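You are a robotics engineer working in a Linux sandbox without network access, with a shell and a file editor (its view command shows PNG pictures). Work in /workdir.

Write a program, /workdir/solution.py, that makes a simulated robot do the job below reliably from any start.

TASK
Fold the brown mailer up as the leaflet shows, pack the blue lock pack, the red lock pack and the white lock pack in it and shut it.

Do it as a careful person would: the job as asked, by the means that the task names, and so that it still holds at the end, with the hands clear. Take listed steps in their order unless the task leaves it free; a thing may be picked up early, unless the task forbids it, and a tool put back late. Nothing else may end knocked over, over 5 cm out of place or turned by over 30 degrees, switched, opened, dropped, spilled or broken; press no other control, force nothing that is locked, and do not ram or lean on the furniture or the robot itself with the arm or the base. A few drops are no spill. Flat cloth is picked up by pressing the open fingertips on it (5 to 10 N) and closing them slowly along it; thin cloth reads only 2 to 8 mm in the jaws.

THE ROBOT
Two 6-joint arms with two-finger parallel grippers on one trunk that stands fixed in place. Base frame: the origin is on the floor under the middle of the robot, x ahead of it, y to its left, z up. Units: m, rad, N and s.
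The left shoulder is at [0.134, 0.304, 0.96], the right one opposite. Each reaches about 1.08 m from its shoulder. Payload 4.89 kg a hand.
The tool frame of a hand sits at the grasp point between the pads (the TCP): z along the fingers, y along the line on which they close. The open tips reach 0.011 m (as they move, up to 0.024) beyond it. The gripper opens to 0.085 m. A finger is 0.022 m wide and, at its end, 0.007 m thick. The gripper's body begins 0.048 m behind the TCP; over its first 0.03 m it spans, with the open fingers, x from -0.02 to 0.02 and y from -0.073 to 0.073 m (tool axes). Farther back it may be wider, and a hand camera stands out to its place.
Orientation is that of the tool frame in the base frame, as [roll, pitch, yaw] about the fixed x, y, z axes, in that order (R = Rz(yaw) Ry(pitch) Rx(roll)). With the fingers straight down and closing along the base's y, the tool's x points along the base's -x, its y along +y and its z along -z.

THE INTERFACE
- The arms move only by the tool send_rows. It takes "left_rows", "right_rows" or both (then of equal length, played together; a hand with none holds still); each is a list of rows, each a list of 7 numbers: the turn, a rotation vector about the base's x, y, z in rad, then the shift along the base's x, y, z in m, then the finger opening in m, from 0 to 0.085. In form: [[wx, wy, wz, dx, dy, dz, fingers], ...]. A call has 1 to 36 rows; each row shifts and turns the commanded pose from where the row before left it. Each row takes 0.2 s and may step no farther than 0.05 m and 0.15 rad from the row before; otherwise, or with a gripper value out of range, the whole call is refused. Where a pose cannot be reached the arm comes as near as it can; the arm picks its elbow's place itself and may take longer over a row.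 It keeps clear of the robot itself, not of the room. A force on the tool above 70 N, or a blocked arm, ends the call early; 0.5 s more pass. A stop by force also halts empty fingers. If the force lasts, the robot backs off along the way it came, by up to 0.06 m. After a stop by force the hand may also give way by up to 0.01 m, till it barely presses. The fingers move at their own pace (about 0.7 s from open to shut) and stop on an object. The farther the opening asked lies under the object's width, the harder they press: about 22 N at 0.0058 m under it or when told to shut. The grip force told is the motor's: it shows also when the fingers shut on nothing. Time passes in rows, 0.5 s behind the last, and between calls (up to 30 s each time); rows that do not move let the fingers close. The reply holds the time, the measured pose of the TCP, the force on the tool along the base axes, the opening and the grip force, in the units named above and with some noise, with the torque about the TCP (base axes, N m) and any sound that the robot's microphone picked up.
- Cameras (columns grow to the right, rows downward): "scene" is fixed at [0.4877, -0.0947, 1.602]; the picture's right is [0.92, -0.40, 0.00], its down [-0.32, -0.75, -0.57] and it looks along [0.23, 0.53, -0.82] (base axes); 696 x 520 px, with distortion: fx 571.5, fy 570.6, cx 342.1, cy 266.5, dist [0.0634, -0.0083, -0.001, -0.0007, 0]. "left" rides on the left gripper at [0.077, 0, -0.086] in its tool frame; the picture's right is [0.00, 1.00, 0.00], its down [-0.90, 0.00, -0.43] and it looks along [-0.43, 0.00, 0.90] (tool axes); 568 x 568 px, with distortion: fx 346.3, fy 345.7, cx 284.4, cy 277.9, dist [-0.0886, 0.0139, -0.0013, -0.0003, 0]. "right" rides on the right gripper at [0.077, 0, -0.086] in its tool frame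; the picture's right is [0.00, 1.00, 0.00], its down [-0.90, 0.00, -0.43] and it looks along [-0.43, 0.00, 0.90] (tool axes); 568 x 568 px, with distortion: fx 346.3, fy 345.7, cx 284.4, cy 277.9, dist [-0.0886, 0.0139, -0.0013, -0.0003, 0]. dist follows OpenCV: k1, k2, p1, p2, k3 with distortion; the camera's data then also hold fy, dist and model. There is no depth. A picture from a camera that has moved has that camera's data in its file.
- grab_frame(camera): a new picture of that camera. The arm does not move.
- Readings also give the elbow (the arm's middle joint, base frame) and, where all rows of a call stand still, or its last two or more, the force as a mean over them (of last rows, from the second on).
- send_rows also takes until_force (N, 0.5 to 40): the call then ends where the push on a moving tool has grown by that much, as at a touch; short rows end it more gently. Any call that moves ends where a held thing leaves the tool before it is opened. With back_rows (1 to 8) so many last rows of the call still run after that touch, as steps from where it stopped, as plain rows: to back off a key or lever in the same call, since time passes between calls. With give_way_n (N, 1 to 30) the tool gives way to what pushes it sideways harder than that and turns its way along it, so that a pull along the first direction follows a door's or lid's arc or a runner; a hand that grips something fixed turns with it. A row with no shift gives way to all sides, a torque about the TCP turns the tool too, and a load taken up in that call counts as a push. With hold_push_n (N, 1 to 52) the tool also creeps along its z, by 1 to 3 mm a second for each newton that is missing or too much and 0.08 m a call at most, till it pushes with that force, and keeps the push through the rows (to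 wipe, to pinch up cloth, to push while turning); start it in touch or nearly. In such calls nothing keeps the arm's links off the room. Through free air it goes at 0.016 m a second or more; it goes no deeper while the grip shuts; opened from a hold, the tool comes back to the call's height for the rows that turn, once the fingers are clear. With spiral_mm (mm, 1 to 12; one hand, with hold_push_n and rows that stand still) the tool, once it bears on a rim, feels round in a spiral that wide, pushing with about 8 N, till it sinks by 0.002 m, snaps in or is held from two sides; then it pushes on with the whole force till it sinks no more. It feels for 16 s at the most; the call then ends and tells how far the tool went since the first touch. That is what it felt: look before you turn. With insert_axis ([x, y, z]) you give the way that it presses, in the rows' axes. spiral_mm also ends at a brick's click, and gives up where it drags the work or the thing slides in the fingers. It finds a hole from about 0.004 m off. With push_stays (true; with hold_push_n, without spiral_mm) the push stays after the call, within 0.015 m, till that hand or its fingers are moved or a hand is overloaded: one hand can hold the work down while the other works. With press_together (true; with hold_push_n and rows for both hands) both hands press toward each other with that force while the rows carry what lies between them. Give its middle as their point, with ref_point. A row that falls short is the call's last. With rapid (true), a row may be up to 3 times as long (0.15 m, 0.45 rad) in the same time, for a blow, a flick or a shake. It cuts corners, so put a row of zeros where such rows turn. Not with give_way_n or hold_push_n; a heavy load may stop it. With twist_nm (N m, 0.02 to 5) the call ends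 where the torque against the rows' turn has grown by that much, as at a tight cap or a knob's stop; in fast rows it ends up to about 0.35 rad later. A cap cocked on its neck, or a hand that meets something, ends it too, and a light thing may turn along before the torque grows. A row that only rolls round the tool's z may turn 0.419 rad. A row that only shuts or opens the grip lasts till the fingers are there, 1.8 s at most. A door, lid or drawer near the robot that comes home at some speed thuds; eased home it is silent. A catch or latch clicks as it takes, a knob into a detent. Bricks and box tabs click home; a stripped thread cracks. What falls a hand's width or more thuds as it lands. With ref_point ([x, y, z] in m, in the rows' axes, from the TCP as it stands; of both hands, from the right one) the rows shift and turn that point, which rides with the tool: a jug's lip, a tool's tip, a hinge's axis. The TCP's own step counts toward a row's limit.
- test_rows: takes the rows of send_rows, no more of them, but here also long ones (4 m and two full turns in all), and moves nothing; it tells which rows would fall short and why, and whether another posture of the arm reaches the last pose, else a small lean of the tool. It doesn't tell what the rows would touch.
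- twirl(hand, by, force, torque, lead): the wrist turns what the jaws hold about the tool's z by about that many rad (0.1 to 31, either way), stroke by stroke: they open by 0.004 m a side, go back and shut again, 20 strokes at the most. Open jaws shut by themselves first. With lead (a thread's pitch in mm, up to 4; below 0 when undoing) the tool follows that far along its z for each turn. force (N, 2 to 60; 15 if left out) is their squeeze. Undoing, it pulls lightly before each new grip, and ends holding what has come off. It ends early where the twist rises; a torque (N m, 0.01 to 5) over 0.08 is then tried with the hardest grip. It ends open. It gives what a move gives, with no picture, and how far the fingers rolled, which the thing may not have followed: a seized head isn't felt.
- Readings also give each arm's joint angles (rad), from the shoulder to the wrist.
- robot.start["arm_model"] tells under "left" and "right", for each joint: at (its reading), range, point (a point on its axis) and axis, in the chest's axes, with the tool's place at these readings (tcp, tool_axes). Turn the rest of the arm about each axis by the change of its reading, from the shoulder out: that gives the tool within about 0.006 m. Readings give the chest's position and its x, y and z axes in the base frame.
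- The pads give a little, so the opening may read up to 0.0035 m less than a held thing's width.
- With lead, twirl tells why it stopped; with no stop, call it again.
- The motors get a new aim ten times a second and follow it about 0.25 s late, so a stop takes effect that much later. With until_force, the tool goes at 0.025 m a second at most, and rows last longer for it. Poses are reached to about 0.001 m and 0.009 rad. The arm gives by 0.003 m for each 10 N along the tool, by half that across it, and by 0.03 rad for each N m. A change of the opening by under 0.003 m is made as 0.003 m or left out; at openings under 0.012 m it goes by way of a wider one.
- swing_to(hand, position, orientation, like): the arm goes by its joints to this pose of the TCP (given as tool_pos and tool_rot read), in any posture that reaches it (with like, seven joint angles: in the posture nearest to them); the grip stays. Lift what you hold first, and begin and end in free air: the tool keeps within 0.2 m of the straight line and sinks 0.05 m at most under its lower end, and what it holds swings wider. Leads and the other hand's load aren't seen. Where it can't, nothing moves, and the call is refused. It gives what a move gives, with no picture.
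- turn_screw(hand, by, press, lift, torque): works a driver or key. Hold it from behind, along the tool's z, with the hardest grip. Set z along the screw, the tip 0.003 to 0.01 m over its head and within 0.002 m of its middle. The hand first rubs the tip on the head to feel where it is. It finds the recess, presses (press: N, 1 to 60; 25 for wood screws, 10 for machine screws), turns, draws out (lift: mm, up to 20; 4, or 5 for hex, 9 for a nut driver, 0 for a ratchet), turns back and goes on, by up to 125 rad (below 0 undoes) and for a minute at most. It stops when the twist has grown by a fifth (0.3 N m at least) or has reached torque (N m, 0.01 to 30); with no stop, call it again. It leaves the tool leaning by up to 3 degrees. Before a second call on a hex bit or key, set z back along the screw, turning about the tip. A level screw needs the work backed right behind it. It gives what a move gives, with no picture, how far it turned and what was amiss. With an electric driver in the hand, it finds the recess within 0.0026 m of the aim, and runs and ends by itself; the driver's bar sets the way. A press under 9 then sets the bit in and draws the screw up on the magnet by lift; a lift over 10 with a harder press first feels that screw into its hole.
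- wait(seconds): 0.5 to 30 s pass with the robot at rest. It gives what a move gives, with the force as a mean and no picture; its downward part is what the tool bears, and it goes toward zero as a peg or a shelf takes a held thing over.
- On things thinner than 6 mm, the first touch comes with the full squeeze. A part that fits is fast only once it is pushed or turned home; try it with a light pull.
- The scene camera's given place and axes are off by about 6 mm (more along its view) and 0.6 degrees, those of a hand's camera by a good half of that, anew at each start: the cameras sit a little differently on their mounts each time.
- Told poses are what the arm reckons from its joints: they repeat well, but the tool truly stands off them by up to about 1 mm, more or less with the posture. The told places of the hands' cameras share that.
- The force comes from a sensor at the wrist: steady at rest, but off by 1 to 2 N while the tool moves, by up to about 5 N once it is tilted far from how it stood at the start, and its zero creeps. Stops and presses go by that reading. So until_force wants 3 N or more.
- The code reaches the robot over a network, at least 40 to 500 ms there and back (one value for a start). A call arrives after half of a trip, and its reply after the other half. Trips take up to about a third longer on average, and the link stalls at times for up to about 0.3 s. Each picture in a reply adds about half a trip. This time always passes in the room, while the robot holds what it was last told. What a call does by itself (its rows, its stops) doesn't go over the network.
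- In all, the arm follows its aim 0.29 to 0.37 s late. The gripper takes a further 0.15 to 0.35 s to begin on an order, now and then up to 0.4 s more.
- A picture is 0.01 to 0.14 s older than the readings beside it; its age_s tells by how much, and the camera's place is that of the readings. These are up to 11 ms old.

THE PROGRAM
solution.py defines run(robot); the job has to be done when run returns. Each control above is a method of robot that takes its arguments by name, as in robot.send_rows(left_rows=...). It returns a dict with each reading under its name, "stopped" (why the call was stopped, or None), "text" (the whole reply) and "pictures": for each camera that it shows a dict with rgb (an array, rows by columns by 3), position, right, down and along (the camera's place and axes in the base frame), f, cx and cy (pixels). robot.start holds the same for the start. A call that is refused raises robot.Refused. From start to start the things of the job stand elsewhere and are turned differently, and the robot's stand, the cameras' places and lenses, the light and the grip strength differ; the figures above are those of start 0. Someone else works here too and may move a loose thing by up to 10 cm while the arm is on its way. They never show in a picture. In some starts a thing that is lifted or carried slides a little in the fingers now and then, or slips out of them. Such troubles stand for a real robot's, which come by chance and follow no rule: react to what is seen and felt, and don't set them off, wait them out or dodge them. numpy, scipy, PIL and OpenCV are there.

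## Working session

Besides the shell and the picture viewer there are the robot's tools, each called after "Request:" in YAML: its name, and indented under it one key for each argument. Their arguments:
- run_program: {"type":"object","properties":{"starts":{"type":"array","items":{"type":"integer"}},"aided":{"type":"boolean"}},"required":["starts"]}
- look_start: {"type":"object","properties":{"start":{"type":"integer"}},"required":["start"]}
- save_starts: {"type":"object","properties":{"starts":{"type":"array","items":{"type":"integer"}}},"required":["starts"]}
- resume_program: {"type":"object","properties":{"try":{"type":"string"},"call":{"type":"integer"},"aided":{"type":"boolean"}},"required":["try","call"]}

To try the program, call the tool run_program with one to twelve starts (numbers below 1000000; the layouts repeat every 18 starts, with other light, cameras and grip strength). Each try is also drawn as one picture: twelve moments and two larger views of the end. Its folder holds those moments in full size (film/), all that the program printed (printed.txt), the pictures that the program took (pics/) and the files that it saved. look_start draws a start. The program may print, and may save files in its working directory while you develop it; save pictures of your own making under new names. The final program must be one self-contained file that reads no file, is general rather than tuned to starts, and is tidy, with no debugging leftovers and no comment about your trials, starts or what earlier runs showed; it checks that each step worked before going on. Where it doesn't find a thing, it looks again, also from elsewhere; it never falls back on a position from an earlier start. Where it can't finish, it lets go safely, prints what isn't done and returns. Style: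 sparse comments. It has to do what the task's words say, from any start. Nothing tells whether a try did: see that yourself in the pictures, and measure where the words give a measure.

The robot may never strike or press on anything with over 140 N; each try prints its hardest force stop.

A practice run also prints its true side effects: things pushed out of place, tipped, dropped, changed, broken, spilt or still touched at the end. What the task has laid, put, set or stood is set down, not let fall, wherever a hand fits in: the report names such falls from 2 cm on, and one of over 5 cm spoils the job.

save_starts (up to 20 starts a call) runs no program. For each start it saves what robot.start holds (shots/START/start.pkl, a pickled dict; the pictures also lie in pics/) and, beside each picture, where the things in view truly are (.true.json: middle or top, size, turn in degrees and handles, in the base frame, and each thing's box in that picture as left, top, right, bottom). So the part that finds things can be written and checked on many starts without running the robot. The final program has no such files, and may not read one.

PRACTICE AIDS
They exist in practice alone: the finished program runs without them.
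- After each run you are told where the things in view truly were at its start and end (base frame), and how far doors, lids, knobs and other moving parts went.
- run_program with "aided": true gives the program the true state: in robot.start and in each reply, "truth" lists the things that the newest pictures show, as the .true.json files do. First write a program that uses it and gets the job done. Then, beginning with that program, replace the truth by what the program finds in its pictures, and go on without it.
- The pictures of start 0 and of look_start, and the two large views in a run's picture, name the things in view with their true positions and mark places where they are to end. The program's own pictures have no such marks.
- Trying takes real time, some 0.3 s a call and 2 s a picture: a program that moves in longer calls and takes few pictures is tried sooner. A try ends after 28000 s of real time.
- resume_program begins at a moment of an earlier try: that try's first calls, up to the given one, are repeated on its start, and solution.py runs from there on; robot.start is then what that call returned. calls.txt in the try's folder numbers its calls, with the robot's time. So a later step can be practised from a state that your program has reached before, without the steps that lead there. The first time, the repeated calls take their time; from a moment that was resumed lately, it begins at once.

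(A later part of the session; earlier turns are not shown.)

```bash
cd /workdir/runs/048_start60; cut -c 1-220 log.txt; ls pics | tr '\n' ' '
```

```text
  185 [183. -38. -33.] fr=84 ba=82 Rfe=95 Rbe=93 M [1. 0.] 0 F [-0.1 -0.2 -2.6] err [-0.1  0.6  0.8] gap 0.0
      tilt 0
  188 [98. -0. 77.] fr=84 ba=82 Rfe=95 Rbe=93 Ro=83 Rt=6 Ri=5 M [1. 0.] 0 F [ 0.3 -0.3 -3.2] err [0.2 0.3 0.7] gap 0.0
      tilt 0
  191 [112.  -0.  58.] fr=84 ba=82 Rfe=95 Rbe=93 Ro=84 Rt=5 Ri=4 M [1. 0.] 0 F [ 0.5 -0.4 -2.2] err [-0.2  0.6  1. ] gap 39.9
      tilt 0
  194 [77. -0. 47.] fr=84 ba=82 Rfe=108 Rbe=103 Ro=92 Rt=48 Ri=11 M [1. 0.] 0 F [ 3.  -0.6 -1.4] err [0.1 0.2 1.9] gap 41.3
      tilt 0
  202 [70. -0. 33.] fr=84 ba=83 Rfe=95 Rbe=92 Ro=90 Rt=89 Ri=38 M [-12.   0.] 0 F [-0.9 -0.7  3.5] err [-0.4  0.8  1.1] gap 40.3
      tilt 0
  205 [74.  0. 26.] fr=84 ba=84 Rfe=92 Rbe=89 Ro=89 Rt=93 Ri=51 M [-10.   0.] 0 F [-1.9 -0.6  2.7] err [-0.7  0.5  0.8] gap 34.3
      tilt 0
  208 [77.  0. 21.] fr=84 ba=84 Rfe=90 Rbe=89 Ro=88 Rt=94 Ri=55 M [-1. -1.] 0 F [-2.  -1.1  2.3] err [-0.2  0.3 -0.1] gap 25.9
      tilt 0
  211 [80. -0. 17.] fr=84 ba=84 Rfe=89 Rbe=89 Ro=89 Rt=94 Ri=66 M [-1.  0.] 0 F [-4.  -1.   5.4] err [-1.3  0.6  2.1] gap 19.6
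      tilt 0
  214 [84.  0. 15.] fr=84 ba=84 Rfe=89 Rbe=89 Ro=88 Rt=90 Ri=73 M [1. 0.] 0 F [-5.2 -0.2  9.5] err [-2.1  0.8  3.6] gap 18.9
      tilt 0
  217 [85.  0. 15.] fr=84 ba=84 Rfe=89 Rbe=89 Ro=88 Rt=85 Ri=80 M [1. 0.] 0 F [-6.4 -2.7 13.1] err [-2.4  1.   4. ] gap 17.1
      tilt 0
  220 [85.  0.  3.] fr=84 ba=84 Rfe=89 Rbe=89 Ro=88 Rt=84 Ri=81 M [1. 0.] 0 F [-7.2 -6.5 38.1] err [-2.6  1.2 14.9] gap 17.5
      tilt 0
  223 [85.  0. 14.] fr=84 ba=84 Rfe=89 Rbe=89 Ro=87 Rt=81 Ri=65 M [ 9. -1.] 1 F [-1.3 -0.9  0.4] err [-0.6  0.  -0.2] gap 36.7
      tilt 0
  226 [85.  0. 84.] fr=84 ba=84 Rfe=86 Rbe=86 Ro=67 Rt=64 Ri=54 M [ 23. -57.] 22 F [-1.1 -1.2 -0.1] err [-0.1  0.  -0.9] gap 36.7
      tilt 49
   [229]  heard: thud
  230 [84.  3. 55.]  M [-174. -274.] -47 F [-1.2 -0.4 -0. ] err [0.2 0.2 0. ] gap 0.0
      tilt 125
  234 [84.  3. 40.]  M [-174. -274.] -47 F [-1.   0.1 -0.2] err [ 0.3  0.1 -0.7] gap 0.0
      tilt 125
  237 [84.  3. 34.]  M [-174. -274.] -47 F [-0.8 -0.6  0.3] err [ 0.1 -0.1 -0.4] gap 0.0
      tilt 125
  240 [84.  3. 28.]  M [-174. -274.] -47 F [-0.8 -0.4 -0. ] err [ 0.1 -0.1 -0.1] gap 0.0
      tilt 125
  243 [84.  3. 22.]  M [-174. -274.] -47 F [-0.3 -0.5 -0.2] err [ 0.2  0.1 -0.5] gap 0.0
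      tilt 125
the right hand found nothing to press on
214_right.json 214_right.png 223_left.json 223_left.png 224_right.json 224_right.png 226_left.json 226_left.png 227_scene.json 227_scene.png 229_left.json 229_left.png 230_scene.json 230_scene.png 232_left.json 232_left.png 233_scene.json 233_scene.png 235_left.json 235_left.png 236_scene.json 236_scene.png 243_left.json 243_left.png 244_scene.json 244_scene.png 246_left.json 246_left.png 247_scene.json 247_scene.png 249_left.json 249_left.png 250_scene.json 250_scene.png 252_left.json 252_left.png 253_scene.json 253_scene.png 255_left.json 255_left.png 256_scene.json 256_scene.png 258_left.json 258_left.png 259_scene.json 259_scene.png 261_left.json 261_left.png 262_scene.json 262_scene.png 264_left.json 264_left.png 265_scene.json 265_scene.png 267_left.json 267_left.png 268_scene.json 268_scene.png 271_left.json 271_left.png 272_scene.json 272_scene.png 275_left.json 275_left.png 276_scene.json 276_scene.png 278_left.json 278_left.png 279_scene.json 279_scene.png 281_left.json 281_left.png 282_scene.json 282_scene.png 284_left.json 284_left.png 285_scene.json 285_scene.png 
```

```bash
cd /workdir && ls dev && wc -l dev/*.py
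```

```text
aid.py
base.py
blank.png
chk.py
core.py
core_old.py
dbg.py
dry.py
e1.py
e2.py
e3.py
e4.py
e5.py
e6.py
e7.py
fit.py
grip.png
job.py
job_aided.py
kin.py
lay.png
leaf.png
m0.png
m1.png
m2.png
main.py
mk.sh
model.py
mont.py
mounts.pkl
off.py
ops.py
ops2.py
ortho.png
packs.py
poses.py
r_aided.py
recs.py
rep.py
res.sh
s1.py
s2.py
s3.py
s4.py
s5.py
s6.py
see.py
sub.py
t1.py
t2.py
t3.py
t4.py
t5.py
t6.py
t7.py
top.png
v1.py
v10.py
v11.py
v12.py
v13.py
v2.py
v3.py
v4.py
v5.out
v5.pkl
v5.py
v6.py
v7.py
v8.py
v9.py
vis0.py
   137 dev/aid.py
    98 dev/base.py
    46 dev/chk.py
   312 dev/core.py
   246 dev/core_old.py
    28 dev/dbg.py
    61 dev/dry.py
    17 dev/e1.py
    21 dev/e2.py
    23 dev/e3.py
    20 dev/e4.py
    27 dev/e5.py
    24 dev/e6.py
    24 dev/e7.py
   199 dev/fit.py
   692 dev/job.py
   570 dev/job_aided.py
    21 dev/kin.py
    11 dev/main.py
    75 dev/model.py
     9 dev/mont.py
    18 dev/off.py
   151 dev/ops.py
    84 dev/ops2.py
    96 dev/packs.py
   133 dev/poses.py
     4 dev/r_aided.py
    30 dev/recs.py
    17 dev/rep.py
     4 dev/s1.py
     8 dev/s2.py
     4 dev/s3.py
     7 dev/s4.py
     4 dev/s5.py
    10 dev/s6.py
   135 dev/see.py
     2 dev/sub.py
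    29 dev/t1.py
    30 dev/t2.py
    21 dev/t3.py
    17 dev/t4.py
    15 dev/t5.py
    15 dev/t6.py
     8 dev/t7.py
     7 dev/v1.py
    26 dev/v10.py
    34 dev/v11.py
    11 dev/v12.py
    11 dev/v13.py
    14 dev/v2.py
    16 dev/v3.py
    10 dev/v4.py
    29 dev/v5.py
    10 dev/v6.py
    30 dev/v7.py
    13 dev/v8.py
    19 dev/v9.py
    18 dev/vis0.py
  3751 total
```

```bash
cd /workdir/dev && cat core.py model.py poses.py
```

```text
import itertools
import math
import re
from collections import Counter
from contextlib import suppress

import cv2
import numpy as np
from scipy.spatial.distance import cdist
from scipy.spatial.transform import Rotation

# Lengths are in mm and angles in degrees, except where the robot is spoken to.
HANDS = ('left', 'right')
HAND = {-1: 'left', 1: 'right'}
SIDE = {'left': -1, 'right': 1}
OTHER = {'left': 'right', 'right': 'left'}
ALONG_X, UP = np.array([1.0, 0.0, 0.0]), np.array([0.0, 0.0, 1.0])
OPEN = 85.0


class Trouble(Exception):
    pass


def vec(*a):
    return np.array(a, float)


def norm(v):
    return float(np.linalg.norm(v))


def dot(a, b):
    return np.einsum('...i,...i', a, b)


def unit(v):
    return v / np.maximum(np.linalg.norm(v, axis=-1, keepdims=True), 1e-9)


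def sin(a):
    return math.sin(math.radians(a))


def cos(a):
    return math.cos(math.radians(a))


def heading(a):
    return vec(cos(a), sin(a), 0)


def bearing(v):
    return math.degrees(math.atan2(v[1], v[0]))


def wrap(a):
    return (a + 180) % 360 - 180


def arc(a, b, step=8):
    return np.linspace(a, b, max(1, math.ceil(abs(b - a) / step)) + 1)[1:]


def turn(axis, a):
    """The rotation about a unit axis."""
    x, y, z = axis
    K = np.array([[0, -z, y], [z, 0, -x], [-y, x, 0]], float)
    return np.eye(3) + sin(a) * K + (1 - cos(a)) * K @ K


def tool(camera, lean_to=0.0, lean=0.0):
    """Fingers down with the camera towards one bearing, then leant so that the wrist goes towards another."""
    return turn(heading(lean_to + 90), lean) @ np.column_stack([heading(camera), heading(camera - 90), -UP])


def tool_angles(R):
    lean, lean_to = math.degrees(math.acos(np.clip(-R[2, 2], -1, 1))), bearing(-R[:, 2])
    return bearing(turn(heading(lean_to + 90), -lean) @ R[:, 0]), lean_to, lean


def tip_length(gap):
    return float(np.interp(gap, [0, 20, 40, 60, 75, 85], [24, 24.3, 22.6, 19, 14.8, 11]))


class Pose:
    """A hand's pose, given by the point midway between its fingertips."""

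    def __init__(self, tip, R, gap):
        self.tip, self.R, self.gap = np.asarray(tip, float), R, float(gap)

    @property
    def tcp(self):
        return self.tip - self.R[:, 2] * tip_length(self.gap)

    def moved(self, d):
        return Pose(self.tip + d, self.R, self.gap)

    def back(self, d):
        return self.moved(-d * self.R[:, 2])

    def opened(self, gap):
        return Pose(self.tip, self.R, gap)

    def spheres(self):
        """Centres and radii of balls that stand for the hand; the last is its camera."""
        g = self.gap / 2
        finger = ((g + 4, -9, 12), (g + 5, -28, 13), (g + 16, -50, 19), (50, -80, 22))
        s = np.array([(0, k * y, z, r) for k in (-1, 1) for y, z, r in finger]
                     + [(0, 0, -90, 28), (0, 0, -145, 42), (0, 0, -195, 42), (0, 0, -255, 55), (-44, 0, -122, 25), (82, 0, -120, 27)])
        return self.tip + s[:, :3] @ self.R.T, s[:, 3]

    def room(self, points):
        centres, radii = self.spheres()
        return (cdist(centres, points) - radii[:, None]).min(initial=100)


class Frame:
    """A frame that lies on the bench top."""

    def __init__(self, origin, yaw):
        self.o, self.yaw, self.R = np.asarray(origin, float), wrap(yaw), turn(UP, yaw)

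    def at(self, *p):
        return self.o + np.asarray(p[0] if len(p) == 1 else (p + (0,))[:3], float) @ self.R.T

    def local(self, p):
        return (np.asarray(p, float) - self.o) @ self.R

    def pose(self, tip, R, gap):
        return Pose(self.at(tip), self.R @ R, gap)

    def sub(self, x, y, yaw=0.0):
        return Frame(self.at(x, y), self.yaw + yaw)

    def towards(self, goal, step=12.0, pivot=0.0):
        """Frames from this one to the goal, with the point at y = pivot going straight."""
        a, b, change = self.at(0, pivot), goal.at(0, pivot), wrap(goal.yaw - self.yaw)
        n = max(2, math.ceil(abs(change) / 4), math.ceil(norm(b - a) / step))
        return [Frame(a + (b - a) * t, self.yaw + change * t).sub(0, -pivot) for t in np.linspace(0, 1, n + 1)]


class Rig:
    """The two arms."""

    def __init__(self, robot):
        self.robot, self.last = robot, robot.start
        chest, axes = np.array(self.last['chest position']), np.array(self.last['chest axes'])
        self.base = {h: 1000 * (chest + np.array(self.last['arm_model'][h]['point'][0]) @ axes) for h in HANDS}
        self.aim = {h: self.measured(h) for h in HANDS}
        self.bench, self.keep_off, self.carrying, self.clicks = 0.0, np.zeros((0, 3)), None, 0

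    def gap(self, h):
        return 1000 * self.last[h + '_finger_gap']

    def force(self, h):
        return np.array(self.last.get(h + '_mean force', self.last[h + '_ft_force']))

    def measured(self, h, gap=None):
        R = Rotation.from_euler('xyz', self.last[h + '_tool_rot']).as_matrix()
        gap = min(OPEN, max(0.0, self.gap(h))) if gap is None else gap
        return Pose(1000 * np.array(self.last[h + '_tool_pos']) + R[:, 2] * tip_length(gap), R, gap)

    def home(self, h, point):
        return bearing(self.base[h] - point)

    def note(self, reply):
        self.last = reply
        self.clicks += len(re.findall(r'heard:[^\n]*click', reply['text']))

    def wait(self, seconds):
        self.note(self.robot.wait(seconds=seconds))

    def joints(self, h, pose):
        """Joint angles (rad) with the elbow up and the arm's corner points, or None out of reach."""
        s, z = SIDE[h], pose.R[:, 2]
        wrist = pose.tcp - 242 * z - self.base[h]
        far = math.hypot(wrist[0], wrist[1])
        if far < 170:
            return None
        swing = math.atan2(wrist[1], wrist[0]) - s * math.asin(134 / far)
        out, across = vec(math.cos(swing), math.sin(swing), 0), s * vec(-math.sin(swing), math.cos(swing), 0)
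        pitch = math.atan2(z @ out, -z[2])
        link = out * math.cos(pitch) + UP * math.sin(pitch)
        knee = wrist - 100 * link
        c = ((knee @ out) ** 2 + knee[2] ** 2 - 425 ** 2 - 392 ** 2) / (2 * 425 * 392)
        if abs(c) > 0.995:
            return None
        q3 = math.acos(c)
        q2 = math.atan2(knee @ out, knee[2]) - math.atan2(392 * math.sin(q3), 425 + 392 * c)
        q6 = s * math.atan2(link @ pose.R[:, 1], -link @ pose.R[:, 0])
        q = vec(s * swing, q2, q3, q2 + q3 + pitch, math.acos(np.clip(z @ across, -1, 1)), q6)
        elbow = 425 * (out * math.sin(q2) + UP * math.cos(q2))
        return q, self.base[h] + np.array([elbow, knee - 134 * across, knee, wrist])

    def ease(self, h, *poses):
        """How far (rad) the joints keep from their limits and from a stretched arm or wrist; negative out of reach."""
        worst, before = 1.0, None
        for pose in poses:
            found = self.joints(h, pose)
            if found is None:
                return -1.0
            q = found[0]
            jump = before is not None and abs(q[5] - before) > math.pi
            worst, before = min(worst, q[2] - 0.2, 2.8 - q[2], q[3] + 1.05, 4.65 - q[3], q[4] - 0.1, 2.9 - q[4], 2.98 - abs(q[5]), 1 - 2 * jump), q[5]
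        return worst

    def move(self, h, *poses, step=45.0, swing=8.0, rest=0, **options):
        """Goes through the poses in straight lines and tells why it was stopped, if it was."""
        rows, reached, a = [], [], self.aim[h]
        for b in poses:
            w = Rotation.from_matrix(b.R @ a.R.T).as_rotvec()
            n = max(1, math.ceil(max(norm(b.tip - a.tip), norm(b.tcp - a.tcp)) / step - 1e-6), math.ceil(math.degrees(norm(w)) / swing - 1e-6))
            before = a
            for i in range(1, n + 1):
                now = Pose(a.tip + (b.tip - a.tip) * i / n, Rotation.from_rotvec(w * i / n).as_matrix() @ a.R, b.gap)
                shift = (b.tcp - a.tcp) / n if a.gap != b.gap else now.tcp - before.tcp
                rows.append([float(x) for x in (*(w / n), *(shift / 1000), b.gap / 1000)])
                reached.append(now)
                before = now
            a = b
        moving = len(rows)
        rows += [[0.0] * 6 + [a.gap / 1000]] * rest
        reached += [a] * rest
        for i in range(0, len(rows), 36):
            try:
                self.note(self.robot.send_rows(**{h + '_rows': rows[i:i + 36]}, **options))
            except self.robot.Refused as refusal:
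                return f'refused: {refusal}'
            aim = self.aim[h] = reached[min(i + 36, len(rows)) - 1]
            stopped = self.last['stopped']
            if stopped:
                other = self.aim[OTHER[h]]
                self.aim = {k: self.measured(k, self.aim[k].gap) for k in HANDS}
                if 'left the tool' not in stopped or self.carrying:
                    return stopped
                # Fingers that only press on the card are sometimes taken for a grip.
                if norm(other.tip - self.aim[OTHER[h]].tip) > 2:
                    self.move(OTHER[h], other, step=5)
                row = re.search(r'row (\d+)', stopped)
                todo = reached[min(i + (int(row[1]) if row else 1), moving - 1):moving]
                return self.move(h, *todo, step=step, swing=swing, rest=rest, **options)
            there = self.measured(h, aim.gap)
            if norm(there.tcp - aim.tcp) > 5 + norm(self.force(h)):
                self.aim[h] = there
                return 'out of reach'
        return None

    def go(self, h, *poses, **options):
        stopped = self.move(h, *poses, **options)
        if stopped:
            raise Trouble(f'the {h} hand was stopped: {stopped}')

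    def route(self, h, a, b):
        """Poses from a to b that turn the camera the way round that the wrist allows."""
        ends = []
        for p in (a, b):
            camera, lean_to, lean = tool_angles(p.R)
            found, home = self.joints(h, p), self.home(h, p.tcp - 242 * p.R[:, 2])
            ends.append((camera, -SIDE[h] * math.degrees(found[0][5]) if found else wrap(camera - home), heading(lean_to) * lean, home))
        (c0, n0, l0, h0), (c1, n1, l1, h1) = ends
        change = n1 - n0 + wrap(h1 - h0)
        change += wrap(c1 - c0 - change)
        n = max(1, math.ceil((abs(change) + norm(l1 - l0)) / 10), math.ceil(max(abs(change), norm(l1 - l0)) / 8), math.ceil(norm(b.tip - a.tip) / 40))
        way = []
        for t in np.arange(1, n + 1) / n:
            lean = l0 + (l1 - l0) * t
            way.append(Pose(a.tip + (b.tip - a.tip) * t, tool(c0 + change * t, bearing(lean), norm(lean)), b.gap))
        return way

    def body(self, h, pose):
        """Balls for the hand, its wrist and its forearm."""
        centres, radii = pose.spheres()
        found = self.joints(h, pose)
        if found is None:
            return centres, radii
        elbow, bend, knee, _ = found[1]
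        arm = np.vstack([knee, np.linspace(bend, elbow, 6)])
        return np.vstack([centres, arm]), np.concatenate([radii, [58] * len(arm)])

    def clearance(self, h, pose):
        centres, radii = self.body(h, pose)
        if self.carrying == h:
            centres, radii = np.vstack([centres, pose.tip + np.outer([-22, 22], pose.R[:, 0])]), np.append(radii, [18, 18])
        others, sizes = self.body(OTHER[h], self.aim[OTHER[h]])
        points, sizes = np.vstack([others, self.keep_off]), np.concatenate([sizes, np.zeros(len(self.keep_off))])
        return (cdist(centres, points) - radii[:, None] - sizes).min()

    def travel(self, h, goal):
        """Goes through free air: straight if that is clear of the work and the other hand, else over or round."""
        a = self.aim[h]
        if norm(goal.tip - a.tip) < 3 and np.allclose(goal.R, a.R, atol=0.02) and goal.gap == a.gap:
            return
        ends, ways = [(p.tip, self.clearance(h, p) - 3) for p in (a, goal)], []

        def spare(pose):
            return self.clearance(h, pose) - min(26, *(room + 0.2 * norm(pose.tip - end) for end, room in ends))

        for height, back in ((0, 0), (120, 0), (170, 0), (0, 120), (225, 0), (170, 120), (225, 120), (280, 60), (225, 220)):
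            via = [p.moved(UP * max(0, self.bench + height - p.tip[2]) + heading(self.home(h, goal.tip)) * back) for p in (a, goal)]
            stops = [a] + (via if height or back else []) + [goal]
            way = [p for u, v in zip(stops, stops[1:]) for p in self.route(h, u, v)]
            ways.append((min(0, *map(spare, way)) + 300 * min(0, self.ease(h, *way) - min(0, self.ease(h, a), self.ease(h, goal))), way))
            if ways[-1][0] == 0:
                break
        way = max(ways, key=lambda w: w[0])[1]
        if min(self.clearance(h, p) for p in way) < min(0, *(room for _, room in ends)) - 2:
            raise Trouble(f'the {h} hand has no free way')
        stopped = self.move(h, *way, swing=8.5, rest=2)
        if stopped and (stopped != 'out of reach' or norm(self.aim[h].tip - goal.tip) > 30):
            raise Trouble(f'the {h} hand was stopped on its way: {stopped}')
        self.aim[h] = self.measured(h, goal.gap)


BOARD = 3.0
WALL_Y, SIDE_X, EAR_X, WING_X, LID_Y, TUCK_Y = 46.4, 88.3, 85.0, 77.0, 93.4, 182.9


def blank_panels():
    """The flat blank: for each panel its parent, a point of its crease, the way it leaves the crease, its outline."""
    def both_halves(half):
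        return half + [(-x, y) for x, y in half[::-1]]

    corner = [(52.5 + 20 * cos(a), 203 + 20 * sin(a)) for a in (0, 30, 60, 90)]
    panels = {
        'base': (None, (0, 0), (0, 0), both_halves([(SIDE_X, -WALL_Y), (SIDE_X, WALL_Y)])),
        'front': ('base', (0, -WALL_Y), (0, -1), both_halves([(EAR_X, -WALL_Y), (EAR_X, -92.5), (10, -92.5), (7, -85.4), (1, -82.5)])),
        'back': ('base', (0, WALL_Y), (0, 1), both_halves([(EAR_X, WALL_Y), (EAR_X, LID_Y)])),
        'lid': ('back', (0, LID_Y), (0, 1), both_halves([(WING_X, LID_Y), (WING_X, TUCK_Y)])),
        'tuck': ('lid', (0, TUCK_Y), (0, 1), both_halves([(72.5, TUCK_Y)] + corner)),
    }
    ear = [(EAR_X, 48.5), (123.5, 48.5), (126.5, 51.5), (126.5, 76), (103, 91), (EAR_X, 91)]
    for s in (-1, 1):
        for name, parent, x, outline in (
                ('front ear', 'front', EAR_X, [(a, -b) for a, b in ear]),
                ('back ear', 'back', EAR_X, ear),
                ('wing', 'lid', WING_X, [(WING_X, 96), (89, 100), (100, 110), (108, 122), (114.5, 136), (114.5, 163), (WING_X, 176)]),
                ('outer', 'base', SIDE_X, [(SIDE_X, -48), (135.4, -48), (135.4, 48), (SIDE_X, 48)]),
                ('top', ('outer', s), 135.4, [(135.4, -44), (142, -44), (142, 44), (135.4, 44)]),
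                ('inner', ('top', s), 142, [(142, -44), (186, -41), (186, 41), (142, 44)])):
            panels[name, s] = (parent, (s * x, 0), (s, 0), [(s * a, b) for a, b in outline])
    return panels


PANELS = blank_panels()


def folded(angles):
    """For each panel the turn and shift that take it from the flat blank to where these crease angles put it."""
    placed = {}
    for name, (parent, crease, out, _) in PANELS.items():
        if parent is None:
            placed[name] = np.eye(3), np.zeros(3)
            continue
        R, t = placed[parent]
        S, c = turn((out[1], -out[0], 0), angles.get(name, 0.0)), vec(*crease, 0.9)
        placed[name] = R @ S, t + R @ (c - S @ c)
    return placed


def panel_points(outline, spacing=12):
    poly = np.array(outline, np.float32)
    xs, ys = (np.linspace(a, b, 2 + int((b - a) / spacing)) for a, b in zip(poly.min(0), poly.max(0)))
    inside = [(x, y) for x in xs for y in ys if cv2.pointPolygonTest(poly, (float(x), float(y)), True) > -0.5]
    return np.array([(x, y, BOARD / 2) for x, y in inside + outline])


SURFACE = {name: panel_points(panel[3]) for name, panel in PANELS.items()}


def surface(M, angles):
    return M.at(np.vstack([SURFACE[name] @ R.T + t for name, (R, t) in folded(angles).items()]))


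OPEN_TRAY = {**dict.fromkeys(PANELS, 90.0), 'lid': -24.0, 'tuck': 55.0}
PACK_LENGTH, PACK_WIDTH, PACK_HEIGHT = 66.0, 34.0, 22.0


class Pack(Frame):
    """A pack that lies along y, flat or on its side."""

    def __init__(self, origin, yaw, width=PACK_WIDTH):
        super().__init__(origin, yaw)
        self.width, self.height = width, PACK_WIDTH + PACK_HEIGHT - width

    def shifted(self, x, y, yaw):
        return Pack(self.at(x, y), self.yaw + yaw, self.width)


def outward(s):
    return 90 - 90 * s


def behind(M, R, crease, out, angle, radius, clear=0.0, up=UP):
    """The shut fingertips against the outer face of a flap that stands at this angle."""
    along, normal = out * cos(angle) + up * sin(angle), out * sin(angle) - up * cos(angle)
    stand = BOARD / 2 + clear + 7 * abs(normal @ R[:, 1]) + 11 * abs(normal @ R[:, 0])
    return M.pose(crease + radius * along + stand * normal, R, 0)


def wall_pose(M, s, w, angle, radius, x):
    """Behind the back (w = 1) or front (w = -1) wall of a blank whose side s overhangs the bench."""
    R = turn(UP, -s * 20 * (w > 0)) @ tool(outward(s), 90 * w, 45)
    return behind(M, R, vec(s * x, w * WALL_Y, 1.5), vec(0, w, 0), angle, radius)


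def ear_pose(M, s, w, wall, angle, clear=0.0, radius=32):
    z = np.interp(angle, [0, 70], [11, 16])
    crease = vec(s * EAR_X, w * (WALL_Y + (z + 4) * cos(wall) / sin(wall)), z)
    R = turn(UP, -s * 22 * (w > 0)) @ tool(-90, outward(s), 48)
    return behind(M, R, crease, s * ALONG_X, angle, radius, clear, vec(0, -w, 0))


def lid_push(M, s, wall, lid, clear=0.0):
    """Behind a wing that is still flat."""
    crease, along, inner = lid_axes(wall, lid)
    return behind(M, turn(UP, -s * 10) @ tool(-90, outward(s), 48), crease + s * 99 * ALONG_X, vec(0, 1, 0), wall + lid, 56, clear)


def side_pose(M, s, angle, y):
    crease = vec(s * SIDE_X, np.interp(angle, [45, 80], [y, 0]), 1.5)
    return behind(M, tool(-90, outward(s), 45), crease, s * ALONG_X, angle, np.interp(angle, [20, 60], [82, 76]))


def side_fork(M, s, lean, gap, x, z):
    """The open hand astride a side wall, given by the inner edge of its outer fingertip."""
    return M.pose(vec(s * (x - gap / 2 * cos(lean)), 0, z + gap / 2 * sin(lean)), tool(-90, outward(s), lean), gap)


def lid_axes(wall, lid):
    """The lid's crease, the way the lid leaves it, and the way its inner face looks."""
    a = wall + lid
    return vec(0, WALL_Y + 47 * cos(wall), 1.5 + 47 * sin(wall)), vec(0, cos(a), sin(a)), vec(0, -sin(a), cos(a))


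def wing_fork(M, s, wall, lid, angle, yaw, gap, radius=29, clear=0.0):
    """The hand from the side, turned by yaw to the front, with its rear fingertip on a wing's outer face."""
    crease, along, inner = lid_axes(wall, lid)

    def way(a):
        return s * ALONG_X * cos(a) + inner * sin(a)

    x, z = way(yaw) * sin(18) - along * cos(18), -way(yaw) * cos(18) - along * sin(18)
    stand = BOARD / 2 + clear + 3.5 * abs(cos(angle - yaw)) + 3.4 * abs(sin(angle - yaw))
    rear = crease + s * WING_X * ALONG_X + 45 * along + radius * way(angle) + stand * way(angle - 90)
    return M.pose(rear + (gap / 2 + 3.5) * way(yaw + 90), np.column_stack([x, np.cross(z, x), z]), gap)


def tuck_grip(M, s, wall, lid, angle, gap):
    """Holding the tuck flap over its corner."""
    crease, along, inner = lid_axes(wall, lid)
    flap = along * cos(angle) + inner * sin(angle)
    x, z = flap * cos(50) - s * ALONG_X * sin(50), -flap * sin(50) - s * ALONG_X * cos(50)
    return M.pose(crease + (TUCK_Y - LID_Y) * along + 21 * flap + s * 42 * ALONG_X, np.column_stack([x, np.cross(z, x), z]), gap)


def lid_fork(M, s, lid, tuck, gap=None, slant=None):
    """The open hand astride the tuck flap's crease: the rear fingertip on the lid, the front one on the flap."""
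    crease, along, inner = lid_axes(90, lid)
    rear = vec(-27.5, -1.5)
    span = 21 * vec(cos(tuck), sin(tuck)) + 1.5 * vec(sin(tuck), -cos(tuck)) - rear
    gap, slant = gap or norm(span), bearing(span) if slant is None else slant
    u, n = rear + gap / 2 * vec(cos(slant), sin(slant))
    tip = crease - s * 8 * ALONG_X + (TUCK_Y - LID_Y + u) * along + n * inner
    return M.pose(tip, turn(ALONG_X, lid + slant - 90) @ tool(outward(s)), gap)


def wall_hold(M, s, w):
    if w > 0:
        return M.pose(vec(-s * 22, -24, BOARD), tool(-90, -90, 35), 70)
    return M.pose(vec(-s * 18, 11, BOARD), tool(-90, 90, 9), 60)


def wall_top(M, s):
    return M.pose(vec(s * 84, 3, 49), tool(-90), 0)


def rim_hold(M, s):
    return M.pose(vec(s * 93, 0, 43), tool(outward(s), outward(s), 25), 66)


def base_hold(M, s, lean):
    return M.pose(vec(s * 22, 12, BOARD), tool(-90, -90, lean), 36)


def pack_grip(P, lean, gap, crosswise=False, height=14):
    """Astride a pack that lies along y, with the camera and the lean towards -y or, crosswise, towards -x."""
    P = P.sub(0, 0, -90 * crosswise)
    return P.pose(vec(0, 6 * sin(lean), height), tool(-90, -90, lean), gap)


def wall_reach(S, s):
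    """The farthest poses of a stage, with the side of the hand that takes them."""
    yield s, (wall_pose(S, s, 1, -10, 160, 59).back(70), *(wall_pose(S, s, 1, *key) for key in ((-10, 160, 59), (98, 135, 10), (101, 35, -10))))
    yield -s, (wall_pose(S, s, -1, -30, 42, 59).back(70), wall_pose(S, s, -1, 158, 35, 59))
    for w in (-1, 1):
        yield -s * w, (wall_hold(S, s, w), wall_hold(S, s, w).moved(90 * UP))


def side_reach(F, side):
    for s in (side,) if side else (-1, 1):
        for pose in (side_pose(F, s, -20, -36), side_fork(F, s, 45, 40, 126, 44), ear_pose(F, s, 1, 90, -20), ear_pose(F, s, -1, 90, -20)):
            yield s, (pose, pose.back(60))
        yield -s, (base_hold(F, -s, 12), base_hold(F, -s, 12).moved(90 * UP))
        yield s, (wall_top(F, s), wall_top(F, s).moved(50 * UP))
        if s > 0:
            yield s, (lid_push(F, s, 81, -24, 14).back(60), lid_push(F, s, 81, -24, 14))


def shut_reach(G, s):
    yield s, (lid_fork(G, s, -38, 0, 72, 100).back(55), lid_fork(G, s, 72, 108))
    yield -s, (rim_hold(G, -s), rim_hold(G, -s).moved(50 * UP))


def lid_reach(G, near):
    for s in (-1, 1):
        yield s, (wing_fork(G, s, 88, -30, 32, 32, 52, 14, 31), wing_fork(G, s, 88, -30, 160, 32, 30), wing_fork(G, s, 88, -30, 80, 32, 30).back(70))
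        yield s, (base_hold(G, s, 27), base_hold(G, s, 27).moved(90 * UP))
    yield near, (tuck_grip(G, near, 88, -24, 0, 7).back(60), tuck_grip(G, near, 88, -38, 55, 7), tuck_grip(G, near, 88, -52, 112, 7))
    yield from shut_reach(G, near)
```

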